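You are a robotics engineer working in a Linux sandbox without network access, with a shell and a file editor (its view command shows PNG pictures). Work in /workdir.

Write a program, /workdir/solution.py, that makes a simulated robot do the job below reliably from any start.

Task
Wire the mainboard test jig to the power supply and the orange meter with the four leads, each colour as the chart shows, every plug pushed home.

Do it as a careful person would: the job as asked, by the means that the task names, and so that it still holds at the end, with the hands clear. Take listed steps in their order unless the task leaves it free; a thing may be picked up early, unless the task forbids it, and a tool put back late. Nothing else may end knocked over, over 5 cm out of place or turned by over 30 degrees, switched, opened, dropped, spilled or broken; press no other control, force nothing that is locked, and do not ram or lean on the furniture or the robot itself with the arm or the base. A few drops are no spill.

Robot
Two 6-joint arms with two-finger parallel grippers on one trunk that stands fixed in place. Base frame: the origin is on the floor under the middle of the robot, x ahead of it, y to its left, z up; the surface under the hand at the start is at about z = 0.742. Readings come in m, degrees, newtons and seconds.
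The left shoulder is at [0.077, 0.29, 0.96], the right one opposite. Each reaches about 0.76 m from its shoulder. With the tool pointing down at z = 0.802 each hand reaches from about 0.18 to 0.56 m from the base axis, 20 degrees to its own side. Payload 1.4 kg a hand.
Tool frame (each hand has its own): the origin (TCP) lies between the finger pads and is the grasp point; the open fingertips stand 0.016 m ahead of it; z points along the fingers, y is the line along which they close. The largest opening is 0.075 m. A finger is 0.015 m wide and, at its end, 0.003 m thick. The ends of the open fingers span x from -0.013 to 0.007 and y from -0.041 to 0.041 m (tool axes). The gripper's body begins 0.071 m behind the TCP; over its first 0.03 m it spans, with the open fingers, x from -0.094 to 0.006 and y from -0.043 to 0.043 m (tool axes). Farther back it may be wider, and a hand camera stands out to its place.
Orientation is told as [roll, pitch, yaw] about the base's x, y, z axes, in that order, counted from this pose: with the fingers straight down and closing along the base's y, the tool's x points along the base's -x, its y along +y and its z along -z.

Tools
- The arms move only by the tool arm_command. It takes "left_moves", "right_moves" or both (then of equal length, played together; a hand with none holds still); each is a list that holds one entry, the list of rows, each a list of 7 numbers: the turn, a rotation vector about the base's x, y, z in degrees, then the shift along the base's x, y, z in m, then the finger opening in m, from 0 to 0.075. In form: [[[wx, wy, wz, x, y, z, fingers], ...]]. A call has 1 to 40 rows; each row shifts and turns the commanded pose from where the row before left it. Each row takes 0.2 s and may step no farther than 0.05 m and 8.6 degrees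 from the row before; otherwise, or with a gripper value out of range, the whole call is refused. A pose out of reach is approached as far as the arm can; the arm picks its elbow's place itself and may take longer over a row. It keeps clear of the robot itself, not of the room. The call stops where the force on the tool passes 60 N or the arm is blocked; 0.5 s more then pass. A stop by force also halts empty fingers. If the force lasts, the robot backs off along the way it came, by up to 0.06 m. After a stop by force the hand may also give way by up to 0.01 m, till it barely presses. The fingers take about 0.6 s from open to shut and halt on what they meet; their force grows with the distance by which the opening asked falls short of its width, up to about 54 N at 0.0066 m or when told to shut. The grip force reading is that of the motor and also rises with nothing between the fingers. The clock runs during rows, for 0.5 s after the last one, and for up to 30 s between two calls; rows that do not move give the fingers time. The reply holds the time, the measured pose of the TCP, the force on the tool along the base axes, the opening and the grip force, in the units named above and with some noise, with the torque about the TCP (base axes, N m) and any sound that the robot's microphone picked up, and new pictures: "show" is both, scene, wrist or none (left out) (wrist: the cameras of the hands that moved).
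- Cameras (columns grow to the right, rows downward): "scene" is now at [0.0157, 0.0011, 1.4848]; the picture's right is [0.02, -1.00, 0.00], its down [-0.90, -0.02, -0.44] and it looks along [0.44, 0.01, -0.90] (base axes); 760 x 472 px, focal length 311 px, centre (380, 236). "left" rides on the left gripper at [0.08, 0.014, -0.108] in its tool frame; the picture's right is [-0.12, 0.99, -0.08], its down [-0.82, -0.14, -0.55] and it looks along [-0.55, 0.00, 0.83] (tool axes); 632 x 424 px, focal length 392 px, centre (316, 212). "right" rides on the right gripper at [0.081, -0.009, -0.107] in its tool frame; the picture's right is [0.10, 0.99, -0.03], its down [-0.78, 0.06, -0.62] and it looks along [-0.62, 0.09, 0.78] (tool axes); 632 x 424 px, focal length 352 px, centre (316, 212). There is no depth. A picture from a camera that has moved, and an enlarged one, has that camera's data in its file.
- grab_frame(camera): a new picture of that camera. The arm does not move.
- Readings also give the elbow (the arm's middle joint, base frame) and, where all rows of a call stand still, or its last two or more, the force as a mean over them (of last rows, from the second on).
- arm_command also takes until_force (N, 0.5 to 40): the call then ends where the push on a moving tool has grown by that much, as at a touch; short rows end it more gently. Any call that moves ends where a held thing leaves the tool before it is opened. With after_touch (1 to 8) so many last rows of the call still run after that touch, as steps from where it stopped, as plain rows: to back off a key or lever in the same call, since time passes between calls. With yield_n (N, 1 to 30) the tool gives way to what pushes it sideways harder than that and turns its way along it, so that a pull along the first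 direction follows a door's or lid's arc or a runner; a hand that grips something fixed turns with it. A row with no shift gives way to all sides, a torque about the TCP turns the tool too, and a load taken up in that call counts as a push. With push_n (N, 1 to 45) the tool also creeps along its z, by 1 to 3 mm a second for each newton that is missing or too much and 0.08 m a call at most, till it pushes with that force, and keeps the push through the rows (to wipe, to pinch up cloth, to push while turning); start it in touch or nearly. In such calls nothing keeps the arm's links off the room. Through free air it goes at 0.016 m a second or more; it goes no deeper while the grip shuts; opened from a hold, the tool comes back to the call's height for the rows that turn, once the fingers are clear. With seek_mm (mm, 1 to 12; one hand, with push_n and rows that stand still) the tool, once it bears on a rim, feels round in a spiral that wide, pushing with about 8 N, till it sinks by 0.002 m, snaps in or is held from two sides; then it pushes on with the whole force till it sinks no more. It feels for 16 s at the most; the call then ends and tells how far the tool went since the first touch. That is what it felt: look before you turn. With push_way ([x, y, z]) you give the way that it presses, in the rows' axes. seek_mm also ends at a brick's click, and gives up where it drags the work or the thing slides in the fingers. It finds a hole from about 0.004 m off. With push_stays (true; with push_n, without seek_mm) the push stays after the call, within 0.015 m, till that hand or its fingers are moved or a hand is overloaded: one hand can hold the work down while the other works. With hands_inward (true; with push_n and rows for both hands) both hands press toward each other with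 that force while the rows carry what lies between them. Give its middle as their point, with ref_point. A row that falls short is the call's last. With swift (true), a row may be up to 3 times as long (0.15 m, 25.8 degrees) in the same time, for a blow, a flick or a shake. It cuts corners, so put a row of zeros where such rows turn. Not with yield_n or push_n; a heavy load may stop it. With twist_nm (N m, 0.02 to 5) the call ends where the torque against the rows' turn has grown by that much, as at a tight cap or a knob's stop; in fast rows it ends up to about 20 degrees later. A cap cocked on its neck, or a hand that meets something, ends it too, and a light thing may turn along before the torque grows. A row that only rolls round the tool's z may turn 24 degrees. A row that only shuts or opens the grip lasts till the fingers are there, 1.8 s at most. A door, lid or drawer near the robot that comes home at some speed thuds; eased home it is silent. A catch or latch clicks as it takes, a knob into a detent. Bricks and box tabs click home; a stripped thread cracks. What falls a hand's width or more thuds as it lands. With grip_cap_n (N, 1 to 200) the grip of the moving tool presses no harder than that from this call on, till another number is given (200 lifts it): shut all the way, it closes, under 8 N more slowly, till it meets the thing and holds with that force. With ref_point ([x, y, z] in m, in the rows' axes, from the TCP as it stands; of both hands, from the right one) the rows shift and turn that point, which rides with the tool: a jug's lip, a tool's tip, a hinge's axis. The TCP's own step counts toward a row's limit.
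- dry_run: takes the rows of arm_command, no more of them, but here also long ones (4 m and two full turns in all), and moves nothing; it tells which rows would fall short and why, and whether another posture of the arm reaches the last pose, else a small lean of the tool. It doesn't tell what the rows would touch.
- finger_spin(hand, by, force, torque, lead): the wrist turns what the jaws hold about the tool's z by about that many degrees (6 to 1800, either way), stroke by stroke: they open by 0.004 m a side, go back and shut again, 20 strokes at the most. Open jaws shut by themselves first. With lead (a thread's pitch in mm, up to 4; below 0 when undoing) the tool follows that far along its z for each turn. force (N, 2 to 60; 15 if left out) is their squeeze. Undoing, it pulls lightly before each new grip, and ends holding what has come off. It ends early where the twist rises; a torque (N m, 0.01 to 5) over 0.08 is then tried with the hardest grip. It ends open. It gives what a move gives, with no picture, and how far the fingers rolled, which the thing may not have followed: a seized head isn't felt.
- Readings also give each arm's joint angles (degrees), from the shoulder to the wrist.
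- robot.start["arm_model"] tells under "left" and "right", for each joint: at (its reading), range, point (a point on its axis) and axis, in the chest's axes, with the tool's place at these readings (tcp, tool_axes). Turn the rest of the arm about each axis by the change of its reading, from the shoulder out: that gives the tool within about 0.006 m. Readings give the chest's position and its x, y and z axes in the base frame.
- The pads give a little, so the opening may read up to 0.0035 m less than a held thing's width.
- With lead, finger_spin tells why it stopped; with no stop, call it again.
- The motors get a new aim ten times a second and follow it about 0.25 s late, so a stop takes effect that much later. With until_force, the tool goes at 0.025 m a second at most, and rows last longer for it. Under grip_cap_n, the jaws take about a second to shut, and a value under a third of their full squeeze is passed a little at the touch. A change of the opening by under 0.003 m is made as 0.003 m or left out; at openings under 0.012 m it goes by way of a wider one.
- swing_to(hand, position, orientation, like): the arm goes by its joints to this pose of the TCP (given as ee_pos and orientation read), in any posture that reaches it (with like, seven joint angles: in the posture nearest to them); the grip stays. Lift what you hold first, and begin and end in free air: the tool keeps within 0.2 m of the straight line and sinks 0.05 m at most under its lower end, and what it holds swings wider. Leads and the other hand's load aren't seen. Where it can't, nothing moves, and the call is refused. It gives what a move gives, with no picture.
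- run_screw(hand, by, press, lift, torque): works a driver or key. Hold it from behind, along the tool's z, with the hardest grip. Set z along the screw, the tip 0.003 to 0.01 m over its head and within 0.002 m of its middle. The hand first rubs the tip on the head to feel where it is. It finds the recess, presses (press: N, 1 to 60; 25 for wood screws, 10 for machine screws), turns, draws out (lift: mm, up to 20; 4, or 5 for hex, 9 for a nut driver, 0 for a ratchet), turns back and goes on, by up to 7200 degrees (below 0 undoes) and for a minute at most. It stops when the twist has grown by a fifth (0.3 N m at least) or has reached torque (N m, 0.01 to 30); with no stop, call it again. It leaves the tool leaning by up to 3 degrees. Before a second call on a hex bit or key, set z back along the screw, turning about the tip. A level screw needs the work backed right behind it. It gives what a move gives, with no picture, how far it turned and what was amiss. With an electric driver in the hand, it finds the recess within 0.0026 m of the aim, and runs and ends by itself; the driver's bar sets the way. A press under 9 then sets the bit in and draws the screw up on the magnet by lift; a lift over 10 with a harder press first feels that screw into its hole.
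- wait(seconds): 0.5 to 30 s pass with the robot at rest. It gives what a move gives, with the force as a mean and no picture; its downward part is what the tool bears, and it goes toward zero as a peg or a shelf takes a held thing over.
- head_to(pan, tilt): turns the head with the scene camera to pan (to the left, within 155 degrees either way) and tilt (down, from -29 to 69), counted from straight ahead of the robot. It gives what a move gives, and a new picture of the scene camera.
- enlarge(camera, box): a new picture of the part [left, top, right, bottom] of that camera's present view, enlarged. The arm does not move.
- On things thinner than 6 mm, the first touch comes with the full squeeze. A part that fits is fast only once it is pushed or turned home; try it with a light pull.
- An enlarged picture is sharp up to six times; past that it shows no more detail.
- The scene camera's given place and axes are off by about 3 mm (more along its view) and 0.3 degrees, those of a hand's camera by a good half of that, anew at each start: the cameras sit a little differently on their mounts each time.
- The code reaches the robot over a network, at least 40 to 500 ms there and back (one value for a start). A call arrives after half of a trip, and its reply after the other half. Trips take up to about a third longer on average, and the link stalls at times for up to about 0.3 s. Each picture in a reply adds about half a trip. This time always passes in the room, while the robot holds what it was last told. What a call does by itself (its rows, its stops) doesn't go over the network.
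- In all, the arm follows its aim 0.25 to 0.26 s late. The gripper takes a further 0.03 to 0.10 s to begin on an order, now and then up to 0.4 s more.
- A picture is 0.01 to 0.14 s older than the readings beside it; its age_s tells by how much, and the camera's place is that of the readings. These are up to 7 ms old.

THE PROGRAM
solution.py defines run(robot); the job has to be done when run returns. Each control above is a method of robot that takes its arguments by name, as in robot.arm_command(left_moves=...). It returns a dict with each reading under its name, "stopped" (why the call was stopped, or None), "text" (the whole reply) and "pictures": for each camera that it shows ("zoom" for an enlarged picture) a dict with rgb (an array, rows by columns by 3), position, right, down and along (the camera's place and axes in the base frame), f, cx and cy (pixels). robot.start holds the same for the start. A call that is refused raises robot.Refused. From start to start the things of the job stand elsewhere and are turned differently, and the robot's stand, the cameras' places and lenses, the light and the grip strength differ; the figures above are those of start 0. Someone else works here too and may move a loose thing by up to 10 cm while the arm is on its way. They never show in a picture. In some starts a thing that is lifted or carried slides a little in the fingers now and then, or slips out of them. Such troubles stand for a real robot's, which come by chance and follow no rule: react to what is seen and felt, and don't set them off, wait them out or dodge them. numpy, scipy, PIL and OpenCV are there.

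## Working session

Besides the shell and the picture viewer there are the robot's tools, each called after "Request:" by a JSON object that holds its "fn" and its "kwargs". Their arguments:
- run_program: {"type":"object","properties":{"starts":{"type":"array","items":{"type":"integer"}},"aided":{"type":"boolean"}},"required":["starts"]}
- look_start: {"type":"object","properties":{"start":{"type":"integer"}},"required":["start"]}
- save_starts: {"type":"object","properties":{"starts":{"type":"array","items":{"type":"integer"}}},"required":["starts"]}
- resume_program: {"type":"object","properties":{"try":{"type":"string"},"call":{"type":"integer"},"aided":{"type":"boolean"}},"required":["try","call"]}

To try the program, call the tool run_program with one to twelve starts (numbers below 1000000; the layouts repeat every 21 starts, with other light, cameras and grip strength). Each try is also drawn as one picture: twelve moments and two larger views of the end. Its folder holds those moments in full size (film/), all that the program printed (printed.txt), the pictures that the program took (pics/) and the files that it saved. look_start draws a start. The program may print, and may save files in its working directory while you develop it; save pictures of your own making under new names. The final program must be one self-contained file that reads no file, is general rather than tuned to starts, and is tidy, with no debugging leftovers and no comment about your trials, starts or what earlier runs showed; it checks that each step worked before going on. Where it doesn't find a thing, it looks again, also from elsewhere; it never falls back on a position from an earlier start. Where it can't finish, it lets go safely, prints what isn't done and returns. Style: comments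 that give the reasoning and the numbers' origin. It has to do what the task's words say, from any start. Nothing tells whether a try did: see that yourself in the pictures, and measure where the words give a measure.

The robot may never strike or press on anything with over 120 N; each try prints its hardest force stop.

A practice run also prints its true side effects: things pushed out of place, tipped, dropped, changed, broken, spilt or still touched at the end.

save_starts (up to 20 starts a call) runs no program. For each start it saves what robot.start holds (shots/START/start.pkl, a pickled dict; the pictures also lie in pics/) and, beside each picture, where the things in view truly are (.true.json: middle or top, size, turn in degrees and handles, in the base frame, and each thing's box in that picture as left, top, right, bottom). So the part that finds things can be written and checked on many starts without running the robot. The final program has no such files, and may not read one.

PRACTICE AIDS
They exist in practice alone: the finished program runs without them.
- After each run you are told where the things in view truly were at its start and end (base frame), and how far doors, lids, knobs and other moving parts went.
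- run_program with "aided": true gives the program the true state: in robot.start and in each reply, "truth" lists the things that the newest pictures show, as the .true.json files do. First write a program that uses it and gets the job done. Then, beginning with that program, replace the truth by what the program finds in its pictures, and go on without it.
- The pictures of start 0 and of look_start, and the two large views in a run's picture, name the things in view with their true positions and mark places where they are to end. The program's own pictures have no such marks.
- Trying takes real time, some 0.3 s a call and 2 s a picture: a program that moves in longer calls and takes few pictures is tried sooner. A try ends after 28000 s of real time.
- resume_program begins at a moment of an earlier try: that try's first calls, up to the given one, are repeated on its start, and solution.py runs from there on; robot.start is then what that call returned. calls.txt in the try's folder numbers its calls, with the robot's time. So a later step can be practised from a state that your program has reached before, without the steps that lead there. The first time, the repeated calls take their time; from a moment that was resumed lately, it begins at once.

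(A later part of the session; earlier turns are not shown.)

```bash
cd /workdir && cat src/i_skill.py
```

```text
# ---------------------------------------------------------------- handling

# The finger openings that go with a good grip. A plug is square, and may be caught by its faces or by its edges.
PLUG_READS, CABLE_READS = (9 * MM, 15.5 * MM), (0.4 * MM, 5 * MM)
BEND = 0.2      # mm per N by which a pin that is pressed against something stays behind where the motors read it


def descend(pilot, grasp, lowest):
    """Lower the hand to a height over the grasp, or until it is held up; returns the height that it has come to."""
    arm = pilot.arm
    pilot.hop(arm.reach(grasp.moved(HOVER * UP)))
    arm.approach([grasp.moved(height * MM * UP) for height in (42, 30, 21, 15)])
    for aim in np.arange(11 * MM, lowest - MM, -3 * MM):
        arm.press([grasp.moved(aim * UP)])
        height = (arm.frame().origin - grasp.origin)[2]
        if height > aim + 2 * MM:
            break
    print('  touch', round(aim * 1e3), ((arm.frame().origin - grasp.origin) * 1e3).round(1), arm.read('wrist_force'))
    arm.press([grasp.moved((height - MM) * UP)])
    return height


def pick(pilot, plug, hold, widths):
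    """Take a lead with that hold. The fingertips are set on the bench, which fixes the height of the grip."""
    arm, grasp = pilot.arm, Frame.level(plug.middle, plug.azimuth) @ hold
    arm.opening = JAW_GAP
    if descend(pilot, grasp, -4 * MM) < 7 * MM:     # they may stand on a cable, but on nothing thicker
        pilot.hold = hold
        arm.grip(0)
    width = arm.read('grip_width')
    print('  grip', width, ((arm.frame().origin - grasp.origin) * 1e3).round(1), arm.read('wrist_force'))
    with_cable = width > 13 * MM and pilot.bench.crowding(plug.colour, plug.middle, plug.azimuth, PLUG_WIDTH) > 8
    if with_cable or not widths[0] < width < widths[1]:
        arm.grip(JAW_GAP)
        pilot.hold = None
    arm.press([grasp.moved(share * HOVER * UP) for share in (0.3, 0.6, 1)])
    if not pilot.hold:
        raise Failed(f'the fingers stayed {width / MM:.1f} mm apart and did not get the {plug.colour} lead')


def lay_down(pilot, place):
    """Lay the held plug on the bench in the pose `place`."""
    grasp = place @ pilot.hold
    descend(pilot, grasp, 2 * MM)
    pilot.arm.grip(JAW_GAP)
    pilot.hold = None
    pilot.arm.press([grasp.moved(share * HOVER * UP) for share in (0.3, 0.6, 1)])


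def dangle(pilot, top):
    """Hold the lead so that its cable hangs down from that point, or as near to it as the arm can."""
    arm, random, count = pilot.arm, pilot.random, 6000
    misses = random.normal(0, 1, (count, 3)) * random.uniform(0, 0.3, (count, 1)) ** 2
    pitch, yaw, roll = random.uniform([30, -50, -110], [170, 50, 110], (count, 3)).T * DEG
    tool = arm.chain(np.c_[azimuth_of(top + misses - arm.foot), pitch, np.zeros((count, 2)), yaw, roll]).tool
    bend = apply(tool, pilot.hold.local([-0.055, 0, 0]))        # the cable turns down this far behind the held plug
    q = arm.solve(tool, top + misses - bend)
    # With the fingers raised, the cable would fall back over the hand.
    cost = 30 * norm(misses) + 15 * bend[:, 2] + 2 * np.maximum(tool[:, 2, 2], 0) + 0.5 * norm((q - arm.q)[:, 3:])
    cost += 200 * np.maximum(0.03 - pilot.room(q, PLUG_WIDTH), 0)
    best = cost.argmin()
    print('  dangle', pilot.bench.frame.local(top).round(2), misses[best].round(2), bend[best].round(2), np.degrees(q[best]).round(), tool[best, 2, 2].round(2))
    pilot.go(q[best])


def over_supply(pilot):
    """A pose with the fingertips just over the supply's top, as near its middle as they get."""
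    arm, bench, random, count = pilot.arm, pilot.bench, pilot.random, 40000
    width, depth, height = bench.scale * SUPPLY_SIZE
    aside = random.uniform(-0.38, 0.38, (count, 3)) * [width, depth, 0]
    spots = bench.supply.world(aside + [0, depth / 2, height + 0.015])
    pitch, yaw, roll = random.triangular([100, -45, -90], [100, 0, 0], [170, 45, 90], (count, 3)).T * DEG
    tool = arm.chain(np.c_[azimuth_of(spots - arm.foot), pitch, np.zeros((count, 2)), yaw, roll]).tool
    q, above = (arm.solve(tool, spots - tool @ FINGERTIPS + rise * UP) for rise in (0, HOVER))
    cost = 30 * norm(aside) + tool[:, 2, 2] + np.abs(yaw) + 0.2 * np.abs(roll) + 9 * (arm.slack(q) < 3 * DEG)
    for some in np.argsort(cost)[:6000].reshape(-1, 300):
        for best in some[(pilot.room(q[some], JAW_GAP) > 0) & (pilot.room(above[some], JAW_GAP) > 0.01)]:
            print('  steady', aside[best].round(3), np.degrees(q[best]).round())
            return Frame(spots[best] - tool[best] @ FINGERTIPS, tool[best])
    raise Failed(f'the {arm.side} arm does not reach the supply')


@contextmanager
def holding_supply(pilot):
    """Press the supply, which slides easily, down on the bench for the time being, if this arm can get to it."""
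    arm = pilot.arm
    try:
        pose = over_supply(pilot)
        pilot.hop(arm.reach(pose.moved(HOVER * UP)))
    except Failed:
        yield
        return
    arm.approach([pose.moved(share * HOVER * UP) for share in (0.6, 0.3, 0.1)])
    # 20 N, unless that takes an aim so far beyond the hand (over 0.1 m) that the robot deems the arm blocked.
    give = norm(arm.chain(arm.q + arm.spring(arm.q, -UP, FINGERTIPS)).tcp - arm.chain(arm.q).tcp)
    try:
        for share in (0.1, 0.5, 1):
            arm.press([pose.moved(-0.012 * UP)], -share * min(20, 0.095 / give) * UP, FINGERTIPS)
        print('  hold', min(20, 0.095 / give), ((arm.frame().origin - pose.origin) * 1e3).round(1), arm.read('wrist_force'))
        yield
    finally:
        print('  held', ((arm.frame().origin - pose.origin) * 1e3).round(1), arm.read('wrist_force'))
        arm.press([pose.moved(share * HOVER * UP) for share in (0, 0.5, 1)])


def sight_socket(insertion, name):
    """The socket's hole as the hand camera sees it, from a pose as near to the insertion's as shows it well."""
    pilot = insertion.pilot
    arm, bench, socket = pilot.arm, pilot.bench, pilot.bench.sockets[name]
    turns = pilot.random.normal(0, 1, (3000, 3)) * pilot.random.uniform(0, 0.9, (3000, 1))
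    tool = Rotation.from_rotvec(turns).as_matrix() @ (insertion.pin @ insertion.hold).axes
    # 21 degrees off the tool's axis and 8 to one side, the view passes both the picture's edge and the held plug.
    aside = pilot.random.choice([-8, 8], len(tool)) * DEG
    sight = turn([0, 1, 0], -21 * DEG) @ turn([1, 0, 0], aside) @ UP
    distance = pilot.random.uniform(0.16, 0.26, len(tool))
    q = arm.solve(tool, socket.panel.origin - apply(tool, arm.mount.origin * [1, 0, 1] + distance[:, None] * sight))
    squareness = -apply(tool, sight) @ socket.panel.axes[:, 2]
    cost = norm(turns) + 2 * distance + 10 * np.maximum(0.45 - squareness, 0) - 0.5 * squareness
    cost += 100 * np.maximum(0.012 - pilot.room(q, PLUG_WIDTH), 0)
    patch = Patch(socket.panel, (-0.02, 0.02), (-0.02, 0.02), 0.4 * MM)
    for _ in range(2):
        best = cost.argmin()
        pilot.go(q[best])
        views = arm.look(socket.panel.origin, 1200)
        for ring in find_rings(views, patch, bench.scale * RING_RADIUS):
            miss, ray = ring.point - socket.panel.origin, unit(ring.point - views[0].frame.origin)
            print('  ring', ring.colour, round(ring.score, 2), (miss * 1e3).round(1), ((miss - ray * (miss @ ray)) * 1e3).round(1))
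            if ring.colour == socket.colour and ring.score > 0.45 and norm(miss) < 12 * MM:
                return ring.point - ray * (miss @ ray)      # along the ray the picture tells nothing
        cost[aside == aside[best]] += 1
    return None


class Pin:
    """The pin of a held plug at its socket.

    Its tip's place is counted in mm from the hole as seen: inward, across the fingers, and the way the fingers point."""

    def __init__(self, insertion, hole):
        self.pilot, self.arm = insertion.pilot, insertion.pilot.arm
        self.tip = insertion.hold.local([self.pilot.bench.scale * (PLUG_LENGTH / 2 + PIN_LENGTH), 0, 0])
        self.tool = (insertion.pin @ insertion.hold).axes
        inward = insertion.pin.axes[:, 0]
        across = unit(np.cross(self.tool[:, 2], inward))
        self.hole = Frame(hole, np.transpose([inward, across, np.cross(inward, across)]))
        self.snaps, self.surface = self.arm.link.snaps, 0

    def pose(self, place, roll=0):
        axes = turn(self.hole.axes[:, 0], roll * DEG) @ self.tool
        return Frame(self.hole.world(np.multiply(place, MM)) - axes @ self.tip, axes)

    def place(self):
        return self.hole.local(self.arm.frame().world(self.tip)) / MM

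    def press(self, place, inward=0, downward=0, rolls=(0,)):
        force = inward * self.hole.axes[:, 0] - downward * UP
        self.arm.press([self.pose(place, roll) for roll in rolls], force, self.tip)
        print('    press', np.round(place, 1), round(inward, 1), round(downward, 1), self.place().round(1), (np.array(self.arm.read('wrist_force')) @ self.hole.axes).round(0))
        return self.place()

    def snapped(self):
        return self.arm.link.snaps > self.snaps

    def sweep(self, lane):
        """Slide the tip over the panel, lightly enough to leave the supply in place; True if the hole catches it.

        The tip slides the way the fingers point, which drives a caught pin in rather than out."""
        self.arm.approach([self.pose([depth, lane, -10]) for depth in (-11, -7)])
        for depth in range(-4, 13, 2):
            self.surface = self.press([depth, lane, -10])[0]
            if depth - self.surface > 2.5:
                break
        else:
            self.press([-15, lane, -10])
            raise Failed('the pin met no panel')
        aim, trail = np.array([self.surface, lane, -10]), []
        while aim[2] < 13:
            place = self.press(aim, 2.5)
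            trail.append([place[0], aim[2] - place[2]])
            sunk, held_back = trail[-1] - np.median(trail[:-2] or trail, axis=0)
            if sunk > 1.2 and held_back > 2.5:
                return True
            aim += [0, 0.5 * (lane - place[1]), 2]
        return False

    def twists(self, span):
        """Rolls (degrees) that turn the plug to and fro twice, through that span or as much of it as there is room for."""
        rolls = np.arange(-span, span + 1, 2)
        q = np.array([self.arm.reach(self.pose([12, 0, 0], roll)) for roll in rolls])
        room, middle = self.pilot.room(q, PLUG_WIDTH), len(rolls) // 2
        blocked = (room < min(room[middle] - 2 * MM, 0)) & (np.abs(rolls) > 4)
        free = sorted(rolls[~blocked & (blocked.cumsum() == blocked.cumsum()[middle])], key=abs)[:middle + 1]
        ends = [0, *2 * [max(free), min(free)], 0]
        return np.concatenate([np.linspace(a, b, 2 + abs(b - a) // 7)[1:] for a, b in zip(ends, ends[1:])])

    def push(self, span):
        """Work the plug in until it snaps or it is plain that it will not. True if the pin is in the hole.

        While it is twisted, a pin goes in under a force that is too small to move the supply, about 4 N.
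        So the force is only raised while a stroke gains less than 2 mm. A level pin also bears down a little."""
        mouth = place = tip = self.place()
        down = -UP @ self.hole.axes
        force, weight, rolls = 3 + 3 * down[0], 3 * (down[0] < 0.5), self.twists(span)
        for _ in range(30):
            place = self.press(place if weight else [place[0], *mouth[1:]], force, weight, rolls)
            before, tip = tip, place - BEND * ([force, 0, 0] + weight * down)
            depth, drop = tip[0] - self.surface, (tip - mouth)[1:] @ down[1:]
            missed = drop > 5 or (force > 14 and depth < 3)
            if self.snapped() or missed or force > 32 or depth * MM > 2 * PIN_LENGTH:
                break
            force *= np.interp(tip[0] - before[0], [0, 2, 4], [1.25, 1, 0.9])
        self.press(tip, 1.5)
        return not missed

    def regrip(self):
        """Let the plug straighten itself in case it is wedged, and take it farther back in case the fingers are
        what has met the panel."""
        place = self.place()
        self.arm.grip(self.arm.read('grip_width') + 8 * MM)
        self.tip = self.tip + 3 * MM * self.hole.axes[:, 0] @ self.tool
        self.press(place)
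        if self.arm.grip(0) < PLUG_READS[0]:
            self.let_go()
            raise Failed('the plug fell out of the socket')

    def let_go(self):
        self.arm.grip(self.arm.read('grip_width') + 8 * MM)
        self.pilot.hold = None
        hand = self.arm.frame()
        path = self.arm.solve(hand.axes, hand.world(np.outer([5, 12, 20, 30, 45, 60, 80, 100], -MM * UP)))
        free = self.pilot.room(path, self.arm.opening) > -5 * MM
        self.arm.move(path[:2 + np.argmin(np.r_[free[2:], False])])

    def line_up(self):
        self.pilot.hop(self.arm.reach(self.pose([-17, 0, -10])))

    def insert(self, twist):
        """True if the plug went home; False if it is left in the socket short of that."""
        for lane in (0, 2.2, -2.2, 4.4, -4.4):      # a hole catches from about 1.7 mm off
            if (self.sweep(lane) and self.push(twist)) or self.snapped():
                break
            self.press([-15, *self.place()[1:]])
        else:
            raise Failed('the pin did not find the hole')
        for _ in range(2):
            if not self.snapped():
                self.regrip()
                self.surface = self.place()[0] - 10
                self.push(40)
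        self.let_go()
        return self.snapped()
```

```bash
cd /workdir && cat src/j_job.py
```

```text
# ---------------------------------------------------------------- the job


# `lifts` are the places over which a loose lead is to be held up. `options` are the good ways into the socket, and
# `insertion` is the one to take, or None if the plug is first to be laid ready for them.
Task = namedtuple('Task', 'cost name plug lifts options insertion')


class Job:
    def __init__(self, robot):
        self.link = Link(robot)
        self.bench = Bench(self.link)
        left, right = Arm(self.link, 'left'), Arm(self.link, 'right')
        self.pilots = [Pilot(left, right, self.bench), Pilot(right, left, self.bench)]
        self.random = np.random.default_rng(0)
        self.wiring, self.tries = {}, dict.fromkeys(SOCKET_NAMES, 0)
        self.short = []         # the sockets whose plugs are in, but not home

    def look(self, points, focal, understand):
        """Take pictures of the points until they are understood, with the head turned another way each time."""
        for pan in (0, 20, -20):
            try:
                return understand(self.bench.photograph(points, focal, pan))
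            except Failed as trouble:
                print(f'Looking again: {trouble}.')
        raise Failed('the pictures could not be made sense of')

    def prepare(self):
        bench = self.bench
        for pilot in self.pilots:
            pilot.arm.move([Arm.PARK])
            calibrate_mount(pilot.arm)
        ahead = np.transpose(grid(np.arange(0.2, 0.76, 0.05), np.arange(-0.55, 0.56, 0.05), [bench.height]))
        self.look(ahead, 1150, bench.find_fixtures)
        self.wiring = self.look(bench.chart.points()[::50, ::50], 700, bench.read_chart)
        self.survey()
        calibrate(self.pilots, bench)
        self.look([bench.sockets[name].panel.origin for name in SOCKET_NAMES[3:]], 1150, bench.find_fixtures)

    def survey(self):
        self.look(self.bench.ground().points()[::50, ::50], 1150, self.bench.survey)

    def partner(self, name):
        """The socket for the other end of the same lead."""
        return next(other for other in self.wiring if self.wiring[other] == self.wiring[name] and other != name)

    def side(self, name):
        """-1 for a socket whose lead goes to the supply on the left, 1 if it goes to the meter on the right."""
        return -1 if 'supply' in name + self.partner(name) else 1

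    def open_sockets(self):
        """The sockets whose turn it is. The jig is screwed down and comes first; the light meter comes last,
        when little is left to do that could pull at it. A socket that keeps failing is put off."""
        def rank(name):
            return self.tries[name] // 6, ['jig', 'supply', 'meter'].index(name.split()[0])

        names = [name for name in self.wiring if name not in self.bench.wired]
        return [name for name in names if rank(name) == min(map(rank, names))]

    def trail(self, name):
        """Points from which a lead is to hang on its way to this socket, so that its lower plug comes to lie in the
        open on the lead's own side, with the cable straight and in front of the devices."""
        bench, colour = self.bench, self.wiring[name]
        places = self.random.uniform(MAT.low, MAT.high, (3000, 3)) * [1, 1, 0]
        spots = bench.frame.world(places[self.side(name) * places[:, 0] > 0.1])
        front = pierce(bench.sockets[name].panel.world([0, -0.11, 0]), UP, bench.frame)
        free = bench.free_ground(colour, np.linspace(spots, (spots + front) / 2, 10))
        cost = 5 * np.maximum(0.06 - free[0], 0) + np.maximum(0.03 - free, 0).mean(0)
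        cost += np.abs(norm(spots - front) - 0.28) - 0.3 * np.abs(bench.frame.local(spots)[:, 0])
        spot = spots[cost.argmin()]
        return [spot + along * (front - spot) + height * LEAD_LENGTH * UP
                for along, height in ((0, 1.1), (0.1, 0.78), (0.75, 0.45))]

    def resting_place(self, pilot, hold, plug, options=()):
        """A free pose near the plug's own in which this hold can lay it, and one of the insertions' take it again."""
        bench = self.bench
        places = self.random.uniform(MAT.low, MAT.high, (4000, 3))
        places[:, 2] = bench.frame.local(plug.middle)[2]
        middles, turns = bench.frame.world(places), self.random.normal(0, 0.9, len(places))
        azimuths, shifts = plug.azimuth + turns, middles - plug.middle
        # A plug that is led pin first draws its cable straight behind it, and then stays as it is laid.
        cost = 6 * norm(shifts - 0.05 * heading(azimuths)) + 0.4 * np.abs(turns)
        cost += 60 * np.maximum(0.04 - bench.free_ground(plug.colour, middles), 0)
        cost += 100 * np.maximum(0.03 - bench.slack(plug.colour, middles), 0)
        for some in np.argsort(cost)[:1500].reshape(-1, 50):
            some = some[can_take(pilot, hold, middles[some], azimuths[some])]
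            for spring in (0, -20 * DEG, 20 * DEG) if options else ():
                some = some[np.any([can_take(option.pilot, option.hold, middles[some], azimuths[some] + spring)
                                    for option in options], axis=0)]
            if len(some):
                return cost[some[0]], Frame.level(middles[some[0]], azimuths[some[0]])
        return np.inf, None

    def grips(self, plug):
        """Ways to take hold of a lead's end, as (cost, the plug as if its cable were straight, how far behind it)."""
        bench, course = self.bench, self.bench.course(plug)
        grips = [(bench.crowding(plug.colour, plug.middle, plug.azimuth, PLUG_WIDTH) / 30, plug, 0)] if plug.score else []
        seen = sample(bench.maps[plug.colour], bench.ground().pixel(course))
        lengths = np.cumsum(norm(np.diff(course, axis=0)))
        for i in range(15, len(course) - 15, 8):
            back, azimuth = lengths[i], azimuth_of(course[i - 15] - course[i + 15])
            if 0.035 < back < 0.19 and seen[i - 15:i + 15].mean() > 0.8:
                grips.append((1 + 15 * back + bench.crowding(plug.colour, course[i], azimuth, 4 * MM) / 30,
                              plug._replace(middle=course[i] + back * heading(azimuth), azimuth=azimuth), back))
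        return grips

    def lay_ready(self, plug, options):
        """Move a plug that cannot be taken for its socket as it lies, by its body or else by its cable."""
        ways = [(cost + 0.01 * lean + 0.3 * self.random.random(), pilot, end, back,
                 hold_at(sign * lean * DEG, camera_ahead, back, self.bench.scale * PLUG_WIDTH))
                for cost, end, back in self.grips(plug) for pilot in self.pilots for camera_ahead in (True, False)
                for sign, lean in ((1, 0), (1, 25), (-1, 25))]
        plans = []
        for cost, pilot, end, back, hold in sorted(ways, key=lambda way: way[0]):
            if len(plans) < 6 and can_take(pilot, hold, end.middle, [end.azimuth])[0]:
                more, place = self.resting_place(pilot, hold, end, options)
                plans.append((cost + more, pilot, end, back, hold, place))
        cost, pilot, end, back, hold, place = min(plans, key=lambda plan: plan[0], default=[None] * 6)
        if not place:
            raise Failed(f'no way was found to lay the {plug.colour} plug ready')
        print('  stage', pilot.arm.side, round(cost, 2), back, self.bench.frame.local([end.middle, place.origin])[:, :2].ravel(), round(end.azimuth / DEG), round(azimuth_of(place.axes[:, 0]) / DEG))
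        pick(pilot, end, hold, CABLE_READS if back else PLUG_READS)
        lay_down(pilot, place)

    def turn_to(self, colour):
        for pilot in self.pilots:
            pilot.colour = colour

    def tasks(self, name):
        """What could be done next for this socket, one task for each loose plug of its colour."""
        bench, colour = self.bench, self.wiring[name]
        self.turn_to(colour)
        toward = unit(bench.sockets[self.partner(name)].panel.origin - bench.sockets[name].panel.origin)
        options = sorted((option for pilot in self.pilots for option in insertions(pilot, name, toward)),
                         key=lambda option: option.cost)
        options = [option for option in options if option.cost < options[0].cost + 1 + 0.3 * self.tries[name]]
        trail = [] if bench.anchors(colour) else self.trail(name)
        for plug in bench.plugs:
            if plug.colour == colour and options:
                course, free = bench.course(plug), bench.uncovered(plug)
                covered = 1 - len(free) / len(course)
                # Cables that lie on this one ride up on its far plug by a hand's length before they slide off,
                # and that should be well away from the bench's edge.
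                x, y, _ = bench.frame.local(free[-1])
                top = bench.frame.world([x, np.clip(y, -0.14, -0.1), LEAD_LENGTH + 0.07 + 0.18 * (covered > 0)])
                lifts = trail and [top, *trail]
                crowding = bench.crowding(colour, plug.middle, plug.azimuth, PLUG_WIDTH)
                # The outer sockets of the jig go first, as the inner leads will arch past them.
                cost = (covered > 0) + 4 * covered + min(crowding / 30, 3) + 0.5 * self.tries[name]
                cost += name in ('jig GND', 'jig REF', 'meter V')
                print('   task', name, bench.frame.local(plug.middle)[:2].round(2), round(plug.azimuth / DEG), 'covered %.1f' % covered, 'crowd', crowding, round(cost, 1))
                yield Task(cost + (-1 if self.tries[name] % 4 == 3 else 2), name, plug, lifts, options, None)
                for option in options:
                    if (plug.score and crowding <= 20 + 10 * self.tries[name] and
                            can_take(option.pilot, option.hold, plug.middle, [plug.azimuth])[0]):
                        stretch = sum(max(norm((spot - option.pilot.arm.foot)[:2]) - 0.5, 0) for spot in lifts)
                        yield Task(cost + option.cost - options[0].cost + 10 * stretch, name, plug, lifts, options, option)

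    def work_on(self, task):
        """Plug the task's socket, or else lay its plug ready for that."""
        bench, name, insertion = self.bench, task.name, task.insertion
        self.turn_to(task.plug.colour)
        print(name, task.plug.colour, bench.frame.local(task.plug.middle)[:2].round(2), insertion and (insertion.pilot.arm.side, round(insertion.cost, 1), insertion.hold.axes[0].round(2)))
        if not insertion:
            return self.lay_ready(task.plug, task.options)
        pilot = insertion.pilot
        pick(pilot, task.plug, insertion.hold, PLUG_READS)
        # The leads lie woven together, and would hook into each other once both their ends were in. So a loose
        # one is peeled up, lifted free, and trailed down again on its own side on the way to the socket.
        for top in task.lifts:
            dangle(pilot, top)
        hole = sight_socket(insertion, name)
        if hole is None and 'supply' in name and self.tries[name] % 2:
            raise Failed('it was not seen where it had been')
        if pilot.arm.read('grip_width') < PLUG_READS[0]:
            raise Failed('the plug has slipped from the fingers')
        pin = Pin(insertion, bench.sockets[name].panel.origin if hole is None else hole)
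        pin.line_up()
        self.pilots.sort(key=lambda one: one is pilot)      # the helping hand is the first to clear away
        with holding_supply(self.pilots[0]) if 'supply' in name else nullcontext():
            if not pin.insert(twist=40 if 'supply' in name else 12):
                self.short.append(name)
            bench.wired[name] = task.plug.colour

    def put_down(self, pilot):
        """Lay what the hand holds on free ground nearby."""
        if pilot.arm.grip(0) < CABLE_READS[0]:
            pilot.hold = None
            return
        held = pilot.arm.frame() @ pilot.hold.inverse()
        below = pierce(held.origin, UP, self.bench.ground().frame)
        plug = Plug(pilot.colour, below, azimuth_of(held.axes[:, 1]) - 90 * DEG, 1)
        _, place = self.resting_place(pilot, pilot.hold, plug)
        if not place:
            raise Failed(f'no place was found for the {pilot.colour} lead')
        lay_down(pilot, place)

    def clear_away(self):
        """Lay down whatever is held, and park. A hand that cannot lay its lead down lets go where it is."""
        for attempt, pilot in itertools.product(range(6), self.pilots):
            try:
                if pilot.hold and attempt < 3:
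                    self.put_down(pilot)
                if pilot.arm.opening == 0:
                    pilot.arm.grip(JAW_GAP)
                pilot.hold = None
                if np.abs(pilot.arm.q - Arm.PARK).max() > 10 * DEG:
                    pilot.hop(Arm.PARK)
            except Failed as trouble:
                print(f'Clearing away: {trouble}.')

    def step(self):
        tasks = [task for name in self.open_sockets() for task in self.tasks(name)]
        if not tasks:
            raise Failed('neither arm reaches ' + ' or '.join(self.open_sockets()))
        task = min(tasks, key=lambda task: task.cost)
        self.tries[task.name] += 1
        try:
            self.work_on(task)
        except Failed as trouble:
            print(f'{task.name}: {trouble}.')
        self.clear_away()
        self.survey()
```

```bash
cd /workdir && cat src/d_see.py src/e_bench.py
```

```text
# ---------------------------------------------------------------- finding things in pictures

# Colours of the leads, as multiples of the grey mat's red, green and blue.
LEAD_COLOURS = {'red': (1.3, 0.38, 0.35), 'black': (0.31, 0.3, 0.3),
                'blue': (0.38, 0.68, 1.35), 'yellow': (1.5, 1.25, 0.24)}

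Ring = namedtuple('Ring', 'point score colour')


def disc(diameter):
    return cv2.getStructuringElement(cv2.MORPH_ELLIPSE, (int(diameter) | 1,) * 2)


def opened(mask, diameter):
    return cv2.morphologyEx(np.uint8(mask), cv2.MORPH_OPEN, disc(diameter)) > 0


def grown(mask, diameter):
    return cv2.dilate(np.uint8(mask), disc(diameter)) > 0


def largest_part(mask):
    labels, count = ndimage.label(mask)
    return labels == 1 + np.argmax(np.bincount(labels.ravel())[1:]) if count else mask


def pixels_of(mask):
    return np.argwhere(mask)[:, ::-1]


def peaks(score, least, spacing):
    """Local maxima of a score image as (column, row), the highest first."""
    score = np.float32(score)
    found = pixels_of((score > least) & (score == cv2.dilate(score, disc(2 * spacing))))
    return found[np.argsort(-score[found[:, 1], found[:, 0]])]


def colour_name(rgb):
    """The nearest printed colour; black, grey and white are all 'plain'."""
    if np.ptp(rgb) < 0.3 * (max(rgb) + 20):
        return 'plain'
    hue = cv2.cvtColor(np.float32([[rgb]]), cv2.COLOR_RGB2HSV)[0, 0, 0]
    hues = {'red': 0, 'yellow': 48, 'green': 135, 'blue': 220}
    return min(hues, key=lambda name: abs(wrapped((hue - hues[name]) * DEG)))


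def find_rings(views, patch, radius):
    """Sockets and printed rings: places where the colour depends mostly on the distance from the middle."""
    image = np.float32(rectify(views, patch))
    reach = round(1.2 * radius / patch.pitch)
    distance = np.hypot(*np.mgrid[-reach - 1:reach + 2, -reach - 1:reach + 2])
    circles = np.maximum(1 - np.abs(distance - np.arange(reach + 1)[:, None, None]), 0)
    circles /= circles.sum()

    def power(kernel):
        return (cv2.filter2D(image, -1, kernel) ** 2).sum(-1) / kernel.sum()

    flat = power(circles.sum(0))
    variance = cv2.filter2D((image ** 2).sum(-1), -1, circles.sum(0)) - flat
    score = (sum(power(circle) for circle in circles) - flat) / (variance + 60)     # 60: the cameras' grain
    rings = []
    for pixel in peaks(score, 0.35, reach)[:80]:
        before, after = sample(score, pixel - np.eye(2)), sample(score, pixel + np.eye(2))
        top = score[pixel[1], pixel[0]]
        middle = pixel + (after - before) / (2 * (2 * top - before - after) + 1e-9)     # the parabola's vertex
        band = middle + 0.76 * radius / patch.pitch * heading(np.arange(16) * np.pi / 8)[:, :2]
        rgb = [np.median(sample(image[..., channel], band)) for channel in range(3)]
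        rings.append(Ring(patch.world(middle), top, colour_name(rgb)))
    return rings


def find_row(rings, offsets, colours, rightward):
    """The rings, from left to right, that stand in a row with about these offsets and have these colours."""
    points, rows = np.array([ring.point for ring in rings]), []
    for first, last in itertools.permutations(points, 2):
        if (last - first) @ rightward > 0 and abs(norm(last - first) / np.ptp(offsets) - 1) < 0.12:
            expected = first + np.outer((offsets - offsets[0]) / np.ptp(offsets), last - first)
            misses = norm(expected[:, None] - points)
            row = [rings[i] for i in misses.argmin(1)]
            if misses.min(1).max() < 3 * MM and sorted(ring.colour for ring in row) == sorted(colours):
                rows.append(row)
    return max(rows, key=lambda row: sum(ring.score for ring in row), default=None)


def misfit(image, colour, darkest, brightest):
    """Each pixel's distance from a colour that may be lit more or less brightly."""
    colour = np.float32(colour)
    shade = np.clip((image * colour).sum(-1) / ((colour ** 2).sum(-1) + 1e-6), darkest, brightest)
    return norm(image - shade[..., None] * colour)


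def lead_maps(image, mat):
    """For each lead colour, how surely (0 to 1) each pixel has it rather than another's or the background's."""
    small = cv2.medianBlur(cv2.resize(image, None, fx=0.25, fy=0.25, interpolation=cv2.INTER_AREA), 15)
    background = np.float32(cv2.resize(small, image.shape[1::-1]) / mat)
    image = np.float32(cv2.GaussianBlur(image, (0, 0), 0.6) / mat)
    misfits = {name: misfit(image, colour, 0.5, 1.3) for name, colour in LEAD_COLOURS.items()}
    misfits['background'] = np.minimum(misfit(image, background, 0.7, 1.1), misfit(image, (1, 1, 1), 0.75, 2))
    maps = {}
    for name in LEAD_COLOURS:
        others = np.min([value for other, value in misfits.items() if other != name], axis=0)
        maps[name] = np.clip(0.5 + (others - misfits[name] - 0.04) / (others + misfits[name] + 0.04), 0, 1)
    return maps


def beyond_polygon(places, corners):
    """About how far each place lies outside a convex polygon; negative inside."""
    normals = unit((np.roll(corners, 1, axis=0) - corners)[:, ::-1] * [1, -1])
    normals *= np.where((normals * (corners - corners.mean(0))).sum(1) < 0, -1, 1)[:, None]
    return (places @ normals.T - (corners * normals).sum(1)).max(1)


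def outline_weights(places, outside, blur):
    """Weights that take the mean just inside an outline less the mean just outside it."""
    weights = -outside * np.exp(-0.5 * (outside / blur) ** 2)
    weights /= np.where(weights > 0, weights[weights > 0].sum(), -weights[weights < 0].sum())
    return places[np.abs(outside) < 3 * blur], weights[np.abs(outside) < 3 * blur]


def fit_shape(image, patch, shape, points, azimuths):
    """The level pose near the given candidates at which a shape's weighted samples of the image sum highest.

    `shape` gives sample places and weights for an azimuth. Returns the score, the place and the azimuth."""
    def score(point, azimuth):
        places, weights = shape(azimuth)
        return sample(image, patch.pixel(point[..., None, :] + places @ turn(UP, azimuth)[:, :2].T)) @ weights

    scores = np.array([score(points, azimuth) for azimuth in azimuths])
    a, p = np.unravel_index(scores.argmax(), scores.shape)

    def pose(x):
        return points[p] + [x[0] * MM, x[1] * MM, 0], azimuths[a] + x[2] * 2 * DEG

    best = minimize(lambda x: -score(*pose(x)), np.zeros(3), method='Nelder-Mead',
                    options={'initial_simplex': np.eye(4, 3), 'xatol': 0.05})
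    return -best.fun, *pose(best.x)


def trace(toll, start, end=None):
    """The pixels of the cheapest way through an image of tolls, on which a cable costs 1 and all else more.

    Without an end, the way leads to where it has gained the most by following the cable."""
    index = np.arange(toll.size).reshape(toll.shape)
    steps = [(index[:, :-1], index[:, 1:], 1), (index[:-1], index[1:], 1),
             (index[:-1, :-1], index[1:, 1:], 2 ** 0.5), (index[:-1, 1:], index[1:, :-1], 2 ** 0.5)]
    here, there, length = np.hstack([np.reshape(np.broadcast_arrays(*step), (3, -1)) for step in steps])
    here, there = here.astype(int), there.astype(int)
    graph = sparse.csr_matrix((length * (toll.flat[here] + toll.flat[there]) / 2, (here, there)), (toll.size,) * 2)

    def node(pixel):
        return np.ravel_multi_index(np.int32(pixel[::-1] + 0.5), toll.shape, mode='clip')

    costs, previous = dijkstra(graph, directed=False, indices=node(start), return_predecessors=True)
    if end is None:
        gains = 4 * norm(pixels_of(toll > 0) - start) - costs
        way = [np.where(toll.ravel() < 2, gains, -np.inf).argmax()]
    else:
        way = [node(end)]
    while previous[way[-1]] >= 0:
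        way.append(previous[way[-1]])
    return np.transpose(np.unravel_index(way[::-1], toll.shape))[:, ::-1]


# ---------------------------------------------------------------- the bench

# Sizes of the equipment, measured in rectified pictures. They all vary together by a few percent,
# so each is multiplied by the scale that the length of the jig's row of sockets gives.
JIG_SOCKETS, JIG_HEIGHT = np.array([-103, -44, 44, 103]) * MM, 28 * MM
METER_SOCKETS, METER_HEIGHT = np.array([-26, 0, 26]) * MM, 32 * MM
SUPPLY_SOCKETS, SUPPLY_SOCKET_HEIGHT = np.array([-35.1, 0, 35.1]) * MM, 33 * MM
SUPPLY_SIZE, SUPPLY_RIM = np.array([112, 145, 126]) * MM, 2 * MM       # the panel stands out of the blue case by its rim
RING_RADIUS = 8.5 * MM
PLUG_WIDTH, PLUG_LENGTH, PIN_LENGTH, SLEEVE_LENGTH = 12 * MM, 29 * MM, 16 * MM, 10 * MM
LEAD_LENGTH = 0.465         # between the middles of its plugs; the one size that does not vary
ARCH_HEIGHT = 0.13          # how high a cable rises from a plug that stands in the jig or the meter

# The sockets from left to right, on the bench as on the chart.
SOCKET_NAMES = ['supply -', 'supply EARTH', 'supply +', 'jig 19 V', 'jig GND', 'jig REF', 'jig TEST',
                'meter A', 'meter COM', 'meter V']

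BASE = Frame(np.zeros(3), np.eye(3))
BASE_PLATE = Box(BASE, [-0.1, -0.43, 0.75], [0.16, 0.43, 0.87])      # the robot's, on which both arms stand
MAT = Box(BASE, [-0.41, -0.25, -1], [0.41, -0.03, 1])       # its part in front of the devices, in the bench's frame

Socket = namedtuple('Socket', 'panel colour')       # the panel's origin is the hole, its z points out of it
# A plug that lies on the bench: the middle of its body, the heading of its pin, and how clearly it shows.
Plug = namedtuple('Plug', 'colour middle azimuth score')


class Bench:
    """What the scene camera has found.

    `frame` lies on the bench top under the middle of the jig's sockets: x runs along them to the
    right, y toward the wall."""

    def __init__(self, link):
        self.link = link
        self.height = 0.742         # good to about 0.01 m; calibrating an arm measures it
        self.sockets, self.wired, self.plugs = {}, {}, []

    def photograph(self, points, focal=1150, pan=0):
        """Views that show the points; a focal length of 1150 px resolves 0.75 mm on the bench."""
        whole = View(self.link.call('head_to', pan=pan, tilt=58)['pictures']['scene'])
        return self.link.enlarge('scene', whole, points, focal)

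    def find_fixtures(self, views):
        """Locate the jig and the meter, which are screwed down, and the chart behind the jig."""
        ahead = Frame.level([0, 0, self.height + JIG_HEIGHT], -90 * DEG)
        rings = find_rings(views, Patch(ahead, (-0.6, 0.6), (0.2, 0.8), 0.8 * MM), RING_RADIUS)
        jig = find_row(rings, JIG_SOCKETS, ['red', 'plain', 'blue', 'yellow'], ahead.axes[:, 0])
        meter = find_row(rings, METER_SOCKETS, ['plain', 'plain', 'red'], ahead.axes[:, 0])
        if not (jig and meter):
            raise Failed('the sockets of the jig and the meter were not found')
        self.eye = views[0].frame.origin
        row = jig[-1].point - jig[0].point
        self.scale = norm(row) / np.ptp(JIG_SOCKETS)
        for name, ring in zip(SOCKET_NAMES[3:], jig + meter):
            top = self.height + self.scale * (JIG_HEIGHT if 'jig' in name else METER_HEIGHT)
            point = pierce(self.eye, ring.point - self.eye, Frame.level(top * UP, 0))
            self.sockets[name] = Socket(Frame.level(point, azimuth_of(row)), ring.colour)
        middle = np.mean([self.sockets[name].panel.origin for name in SOCKET_NAMES[3:7]], axis=0)
        self.frame = Frame.level(np.r_[middle[:2], self.height], azimuth_of(row))
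        # The chart, 0.42 m wide, leans against the wall by about 7 degrees.
        leaning = Frame(self.frame.world([0, 0.126, 0]), self.frame.axes @ turn([1, 0, 0], 82.5 * DEG))
        self.chart = Patch(leaning, (-0.21, 0.21), (0.05, 0.34), 0.7 * MM)

    def plane(self, height):
        return Frame(self.frame.world(height * UP), self.frame.axes)

    def read_chart(self, views):
        """The lead colour for each socket that gets one: the colour of the line below its ring on the chart."""
        rings = find_rings(views, self.chart, 9.5 * MM)
        level = np.median([ring.point[2] for ring in rings[:len(SOCKET_NAMES)]] or [0])
        rings = [ring for ring in rings if abs(ring.point[2] - level) < 5 * MM and ring.score > 0.6]
        rings.sort(key=lambda ring: self.frame.local(ring.point)[0])
        if [ring.colour for ring in rings[3:]] != [self.sockets[name].colour for name in SOCKET_NAMES[3:]]:
            raise Failed("the chart's rings do not match the sockets")
        self.supply_colours = [ring.colour for ring in rings[:3]]
        image = cv2.medianBlur(rectify(views, self.chart), 3)
        paper = np.median(image)
        wiring = {}
        for name, ring in zip(SOCKET_NAMES, rings):
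            column, row = np.round(self.chart.pixel(ring.point) + [0, 35 * MM / self.chart.pitch]).astype(int)
            colour = 'black' if image[row, column].max() < 0.45 * paper else colour_name(image[row, column] * 1.0)
            if colour in LEAD_COLOURS:
                wiring[name] = colour
        if sorted(wiring.values()) != sorted(2 * list(LEAD_COLOURS)):
            raise Failed('the chart does not show two ends for each lead')
        return wiring

    def find_supply(self, views):
        """Fit the outline of the supply's blue case. `supply` lies under the middle of its front panel, y into the case."""
        width, depth, height = self.scale * SUPPLY_SIZE
        patch = Patch(self.plane(height / 2), (-0.6, 0.05), (-0.28, 0.26), MM)
        image = np.float32(cv2.GaussianBlur(rectify(views, patch), (0, 0), 1) / self.mat)
        # Hue is used because shade changes it little: 0 for the mat, 0.2 for the case, 0.55 for lead and mainboard.
        blueness = (image[..., 2] - image[..., 0]) / (image[..., 2] + image[..., 0] + 0.05)
        blueness[(blueness > 0.36) | (image[..., 0] > 0.8)] = 0
        case = largest_part(opened(blueness > 0.09, 21))
        if not case.any():
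            raise Failed('the supply was not found')
        likeness = np.clip(2 * blueness / np.median(blueness[case]) - 0.5, 0, 1)
        corners = Box(BASE, [-width / 2, SUPPLY_RIM - depth / 2, -height / 2],
                      [width / 2, depth / 2 - SUPPLY_RIM, height / 2]).corners()
        top, walls = [1, 3, 7, 5], [[0, 1, 3, 2], [4, 5, 7, 6], [2, 3, 7, 6]]      # left, right and back

        def shape(azimuth):
            eye = Frame.level(middle, azimuth).local(self.eye)
            outline = pierce(eye, corners - eye, BASE)[:, :2]
            places = np.transpose(grid(*[np.arange(-0.16, 0.16, 0.7 * blur)] * 2))
            outside = beyond_polygon(places, outline[top])
            for wall in walls:
                centre, beyond = corners[wall].mean(0), beyond_polygon(places, outline[wall])
                facing = unit(centre) @ unit(eye - centre)
                # Walls help the rough search only, and not at a grazing angle, where they mirror the room.
                if facing > 0.3 and blur > 5 * MM:
                    outside = np.minimum(outside, beyond)
                elif facing > 0:
                    outside[beyond < 0] = 1
            return outline_weights(places, outside, blur)

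        middle = patch.world(pixels_of(case).mean(0))
        azimuths = azimuth_of(self.frame.axes[:, 0]) + np.arange(-100, 101, 5) * DEG
        for blur in (10 * MM, 5 * MM, 3 * MM):
            near = middle + np.transpose(grid(*[np.arange(-6, 7) * blur] * 2, [0]))
            score, middle, *azimuths = fit_shape(likeness, patch, shape, near, azimuths)
        self.sscore = score
        if score < 0.5:
            raise Failed("the supply's outline was not found")
        self.supply = Frame.level(middle, azimuths[0]) @ Frame.level([0, -depth / 2, -height / 2], 0)
        for name, offset, colour in zip(SOCKET_NAMES, SUPPLY_SOCKETS, self.supply_colours):
            hole = self.supply.world(self.scale * np.array([offset, 0, SUPPLY_SOCKET_HEIGHT]))
            self.sockets[name] = Socket(Frame(hole, self.supply.axes @ turn([1, 0, 0], 90 * DEG)), colour)

    def devices(self):
        """Boxes round the three devices, their knobs and the plugs that are in."""
        meter = Frame(np.r_[self.sockets['meter COM'].panel.origin[:2], self.height], self.frame.axes)
        width, depth, height = SUPPLY_SIZE / MM
        boxes = [(self.frame, [-150, -31, 0], [150, 100, JIG_HEIGHT / MM]),
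                 (self.frame, [-110, 30, 0], [115, 104, 42]),                   # the mainboard
                 (self.frame, [-166, 30, 0], [166, 60, 6]),                     # the mounting tabs
                 (meter, [-47, -25, 0], [47, 130, METER_HEIGHT / MM]),
                 (meter, [-22, 28, 0], [22, 74, 48]),                           # the range dial
                 (meter, [-68, 40, 0], [68, 70, 6]),
                 (self.supply, [-width / 2, 0, 0], [width / 2, depth, height]),
                 (self.supply, [-34, -10, 66], [-18, 0, 81]),                   # the knobs
                 (self.supply, [18, -10, 66], [34, 0, 81])]
        boxes += [(self.sockets[name].panel, [-7, -7, 0], [7, 7, 40]) for name in self.wired]
        return [Box(frame, np.multiply(low, self.scale * MM), np.multiply(high, self.scale * MM))
                for frame, low, high in boxes]

    def open_ground(self, patch, eye):
        """Mask of where the bench top is not hidden from `eye` by a device or the robot's base plate."""
        mask = np.uint8(np.abs(self.frame.local(patch.points())[..., 1] + 0.07) < 0.2)
        for box in self.devices() + [BASE_PLATE]:
            corners = box.corners()
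            corners[:, 2] = np.minimum(corners[:, 2], eye[2] - 0.03)
            outline = patch.pixel(pierce(eye, corners - eye, patch.frame))
            cv2.fillConvexPoly(mask, cv2.convexHull(np.int32(np.round(outline))), 0)
        return mask

    def find_plugs(self, colour, likeness, patch, eye):
        """The plugs that show in one colour's map, the clearest first."""
        half_length, half_width, sleeve = self.scale * np.array([PLUG_LENGTH / 2, PLUG_WIDTH / 2, SLEEVE_LENGTH])
        places = np.transpose(grid(np.linspace(-1, 1, 41) * (half_length + sleeve), np.linspace(-13, 13, 23) * MM))
        thickness = cv2.GaussianBlur(likeness, (0, 0), 5 * MM / patch.pitch)
        plugs = []
        for pixel in peaks(thickness, 0.45, 15 * MM / patch.pitch)[:12]:
            near = patch.world(pixel)

            def shape(azimuth):
                # Seen at a slant, the body's sides widen its outline.
                slant = np.abs(Frame.level(eye, azimuth).local(near)[:2]) / (eye[2] - near[2])
                body = (np.abs(places) - [half_length, half_width] - 0.6 * half_width * slant).max(1)
                tail = np.maximum(places[:, 0], np.abs(places[:, 1]) - half_width / 2)
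                return outline_weights(places, np.minimum(body, tail), 2.5 * MM)

            around = near + np.transpose(grid(*[np.arange(-6, 7, 3) * MM] * 2, [0]))
            fits = [fit_shape(likeness, patch, shape, around, np.arange(0, 360, 10) * DEG)]
            fits.append(fit_shape(likeness, patch, shape, around, [fits[0][2] + np.pi]))
            score, middle, azimuth = max(fits, key=lambda fit: fit[0])
            plugs.append(Plug(colour, middle, azimuth, score))
        return [plug for plug in sorted(plugs, key=lambda plug: -plug.score) if plug.score > 0.6 and
                not any(other.score > plug.score and norm(other.middle - plug.middle) < 10 * MM for other in plugs)]

    def ground(self):
        """The part of the bench where leads may lie, at the height of a lying plug's axis."""
        return Patch(self.plane(self.scale * PLUG_WIDTH / 2), (-0.54, 0.52), (-0.28, 0.14), 0.8 * MM)

    def survey(self, views):
        """Locate everything that is loose."""
        patch = self.ground()
        self.mat = np.median(rectify(views, Patch(self.frame, (-0.3, 0.3), (-0.2, -0.06), 3 * MM)), axis=(0, 1))
        self.find_supply(views)
        self.visible = self.open_ground(patch, self.eye)
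        self.maps = {colour: self.visible * likeness
                     for colour, likeness in lead_maps(rectify(views, patch), self.mat).items()}
        self.plugs = []
        for colour, likeness in self.maps.items():
            loose = 2 - len(self.anchors(colour))
            if loose:
                self.plugs += self.find_plugs(colour, likeness, patch, self.eye)[:loose] or [self.hidden_plug(colour)]

    def anchors(self, colour):
        """Where the lead's cable leaves those of its plugs that are in."""
        return [self.sockets[name].panel.world((PLUG_LENGTH + SLEEVE_LENGTH) * UP)
                for name in self.wired if self.wired[name] == colour]

    def follow(self, colour, start, end=None):
        """Points along a lead. Where its colour is missing, it rather runs under something than over bare ground."""
        patch = self.ground()
        cover = cv2.dilate(np.max([*self.maps.values(), 1.0 - self.visible], axis=0), disc(3))
        toll = 1 + 10 * (1 - cv2.GaussianBlur(self.maps[colour], (0, 0), 1)) ** 2 + 30 * (1 - cover)
        ends = [patch.pixel(pierce(self.eye, point - self.eye, patch.frame))
                for point in (start, end) if point is not None]
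        return patch.world(ndimage.gaussian_filter1d(trace(toll, *ends) * 1.0, 6, axis=0, mode='nearest'))

    def hidden_plug(self, colour):
        """A stand-in for a plug that does not show: where its cable is last seen."""
        seen = largest_part(opened(self.maps[colour] > 0.6, 3))
        if not seen.any():
            raise Failed(f'the {colour} lead was not found')
        course = self.follow(colour, self.follow(colour, self.ground().world(pixels_of(seen)[0]))[-1])
        for anchor in self.anchors(colour):
            course = course if norm(course[0] - anchor) > norm(course[-1] - anchor) else course[::-1]
        return Plug(colour, course[0], azimuth_of(course[0] - course[:30][-1]), 0)

    def course(self, plug):
        """Points along the cable, from this plug on."""
        others = [other.middle for other in self.plugs if other.colour == plug.colour and other is not plug]
        return self.follow(plug.colour, plug.middle, *others, *self.anchors(plug.colour))

    def uncovered(self, plug):
        """The points of the cable's course up to where it first runs under another lead."""
        course = self.course(plug)
        pixels = self.ground().pixel(course)
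        covered = np.any([sample(self.maps[other], pixels) > 0.7 for other in self.maps if other != plug.colour], axis=0)
        return course[:1 + np.argmax(np.r_[covered, True])]

    def slack(self, colour, points):
        """By how much the lead's loose plug could go beyond the points; the bends at its two ends take 0.055 m."""
        return np.min([LEAD_LENGTH - 0.055 - norm(points - anchor) for anchor in self.anchors(colour)] +
                      [np.ones(len(points))], axis=0)

    def crowding(self, colour, middles, azimuths, width):
        """The area (mm2) of cables and plugs where the fingers would land round things of that colour and width."""
        along, across = grid(np.arange(-22, 17, 2) * MM, np.arange(-18, 19, 2) * MM)
        offsets = np.c_[along, across, 0 * along] @ np.swapaxes(turn(UP, azimuths), -1, -2)
        pixels = self.ground().pixel(middles[..., None, :] + offsets)
        beside = np.abs(across) > width / 2 + 4 * MM
        return 4 * np.any([(sample(likeness, pixels) > 0.6) & (beside | (other != colour))
                           for other, likeness in self.maps.items()], axis=0).sum(-1)

    def free_ground(self, colour, points):
        """How far the points lie from the other leads and from where the mat ends or is hidden."""
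        patch = self.ground()
        free = self.visible & (MAT.distance(self.frame.local(patch.points())) < 0)
        for other, likeness in self.maps.items():
            free &= (likeness < 0.6) | (other == colour)
        return sample(ndimage.distance_transform_edt(free), patch.pixel(points)) * patch.pitch
```

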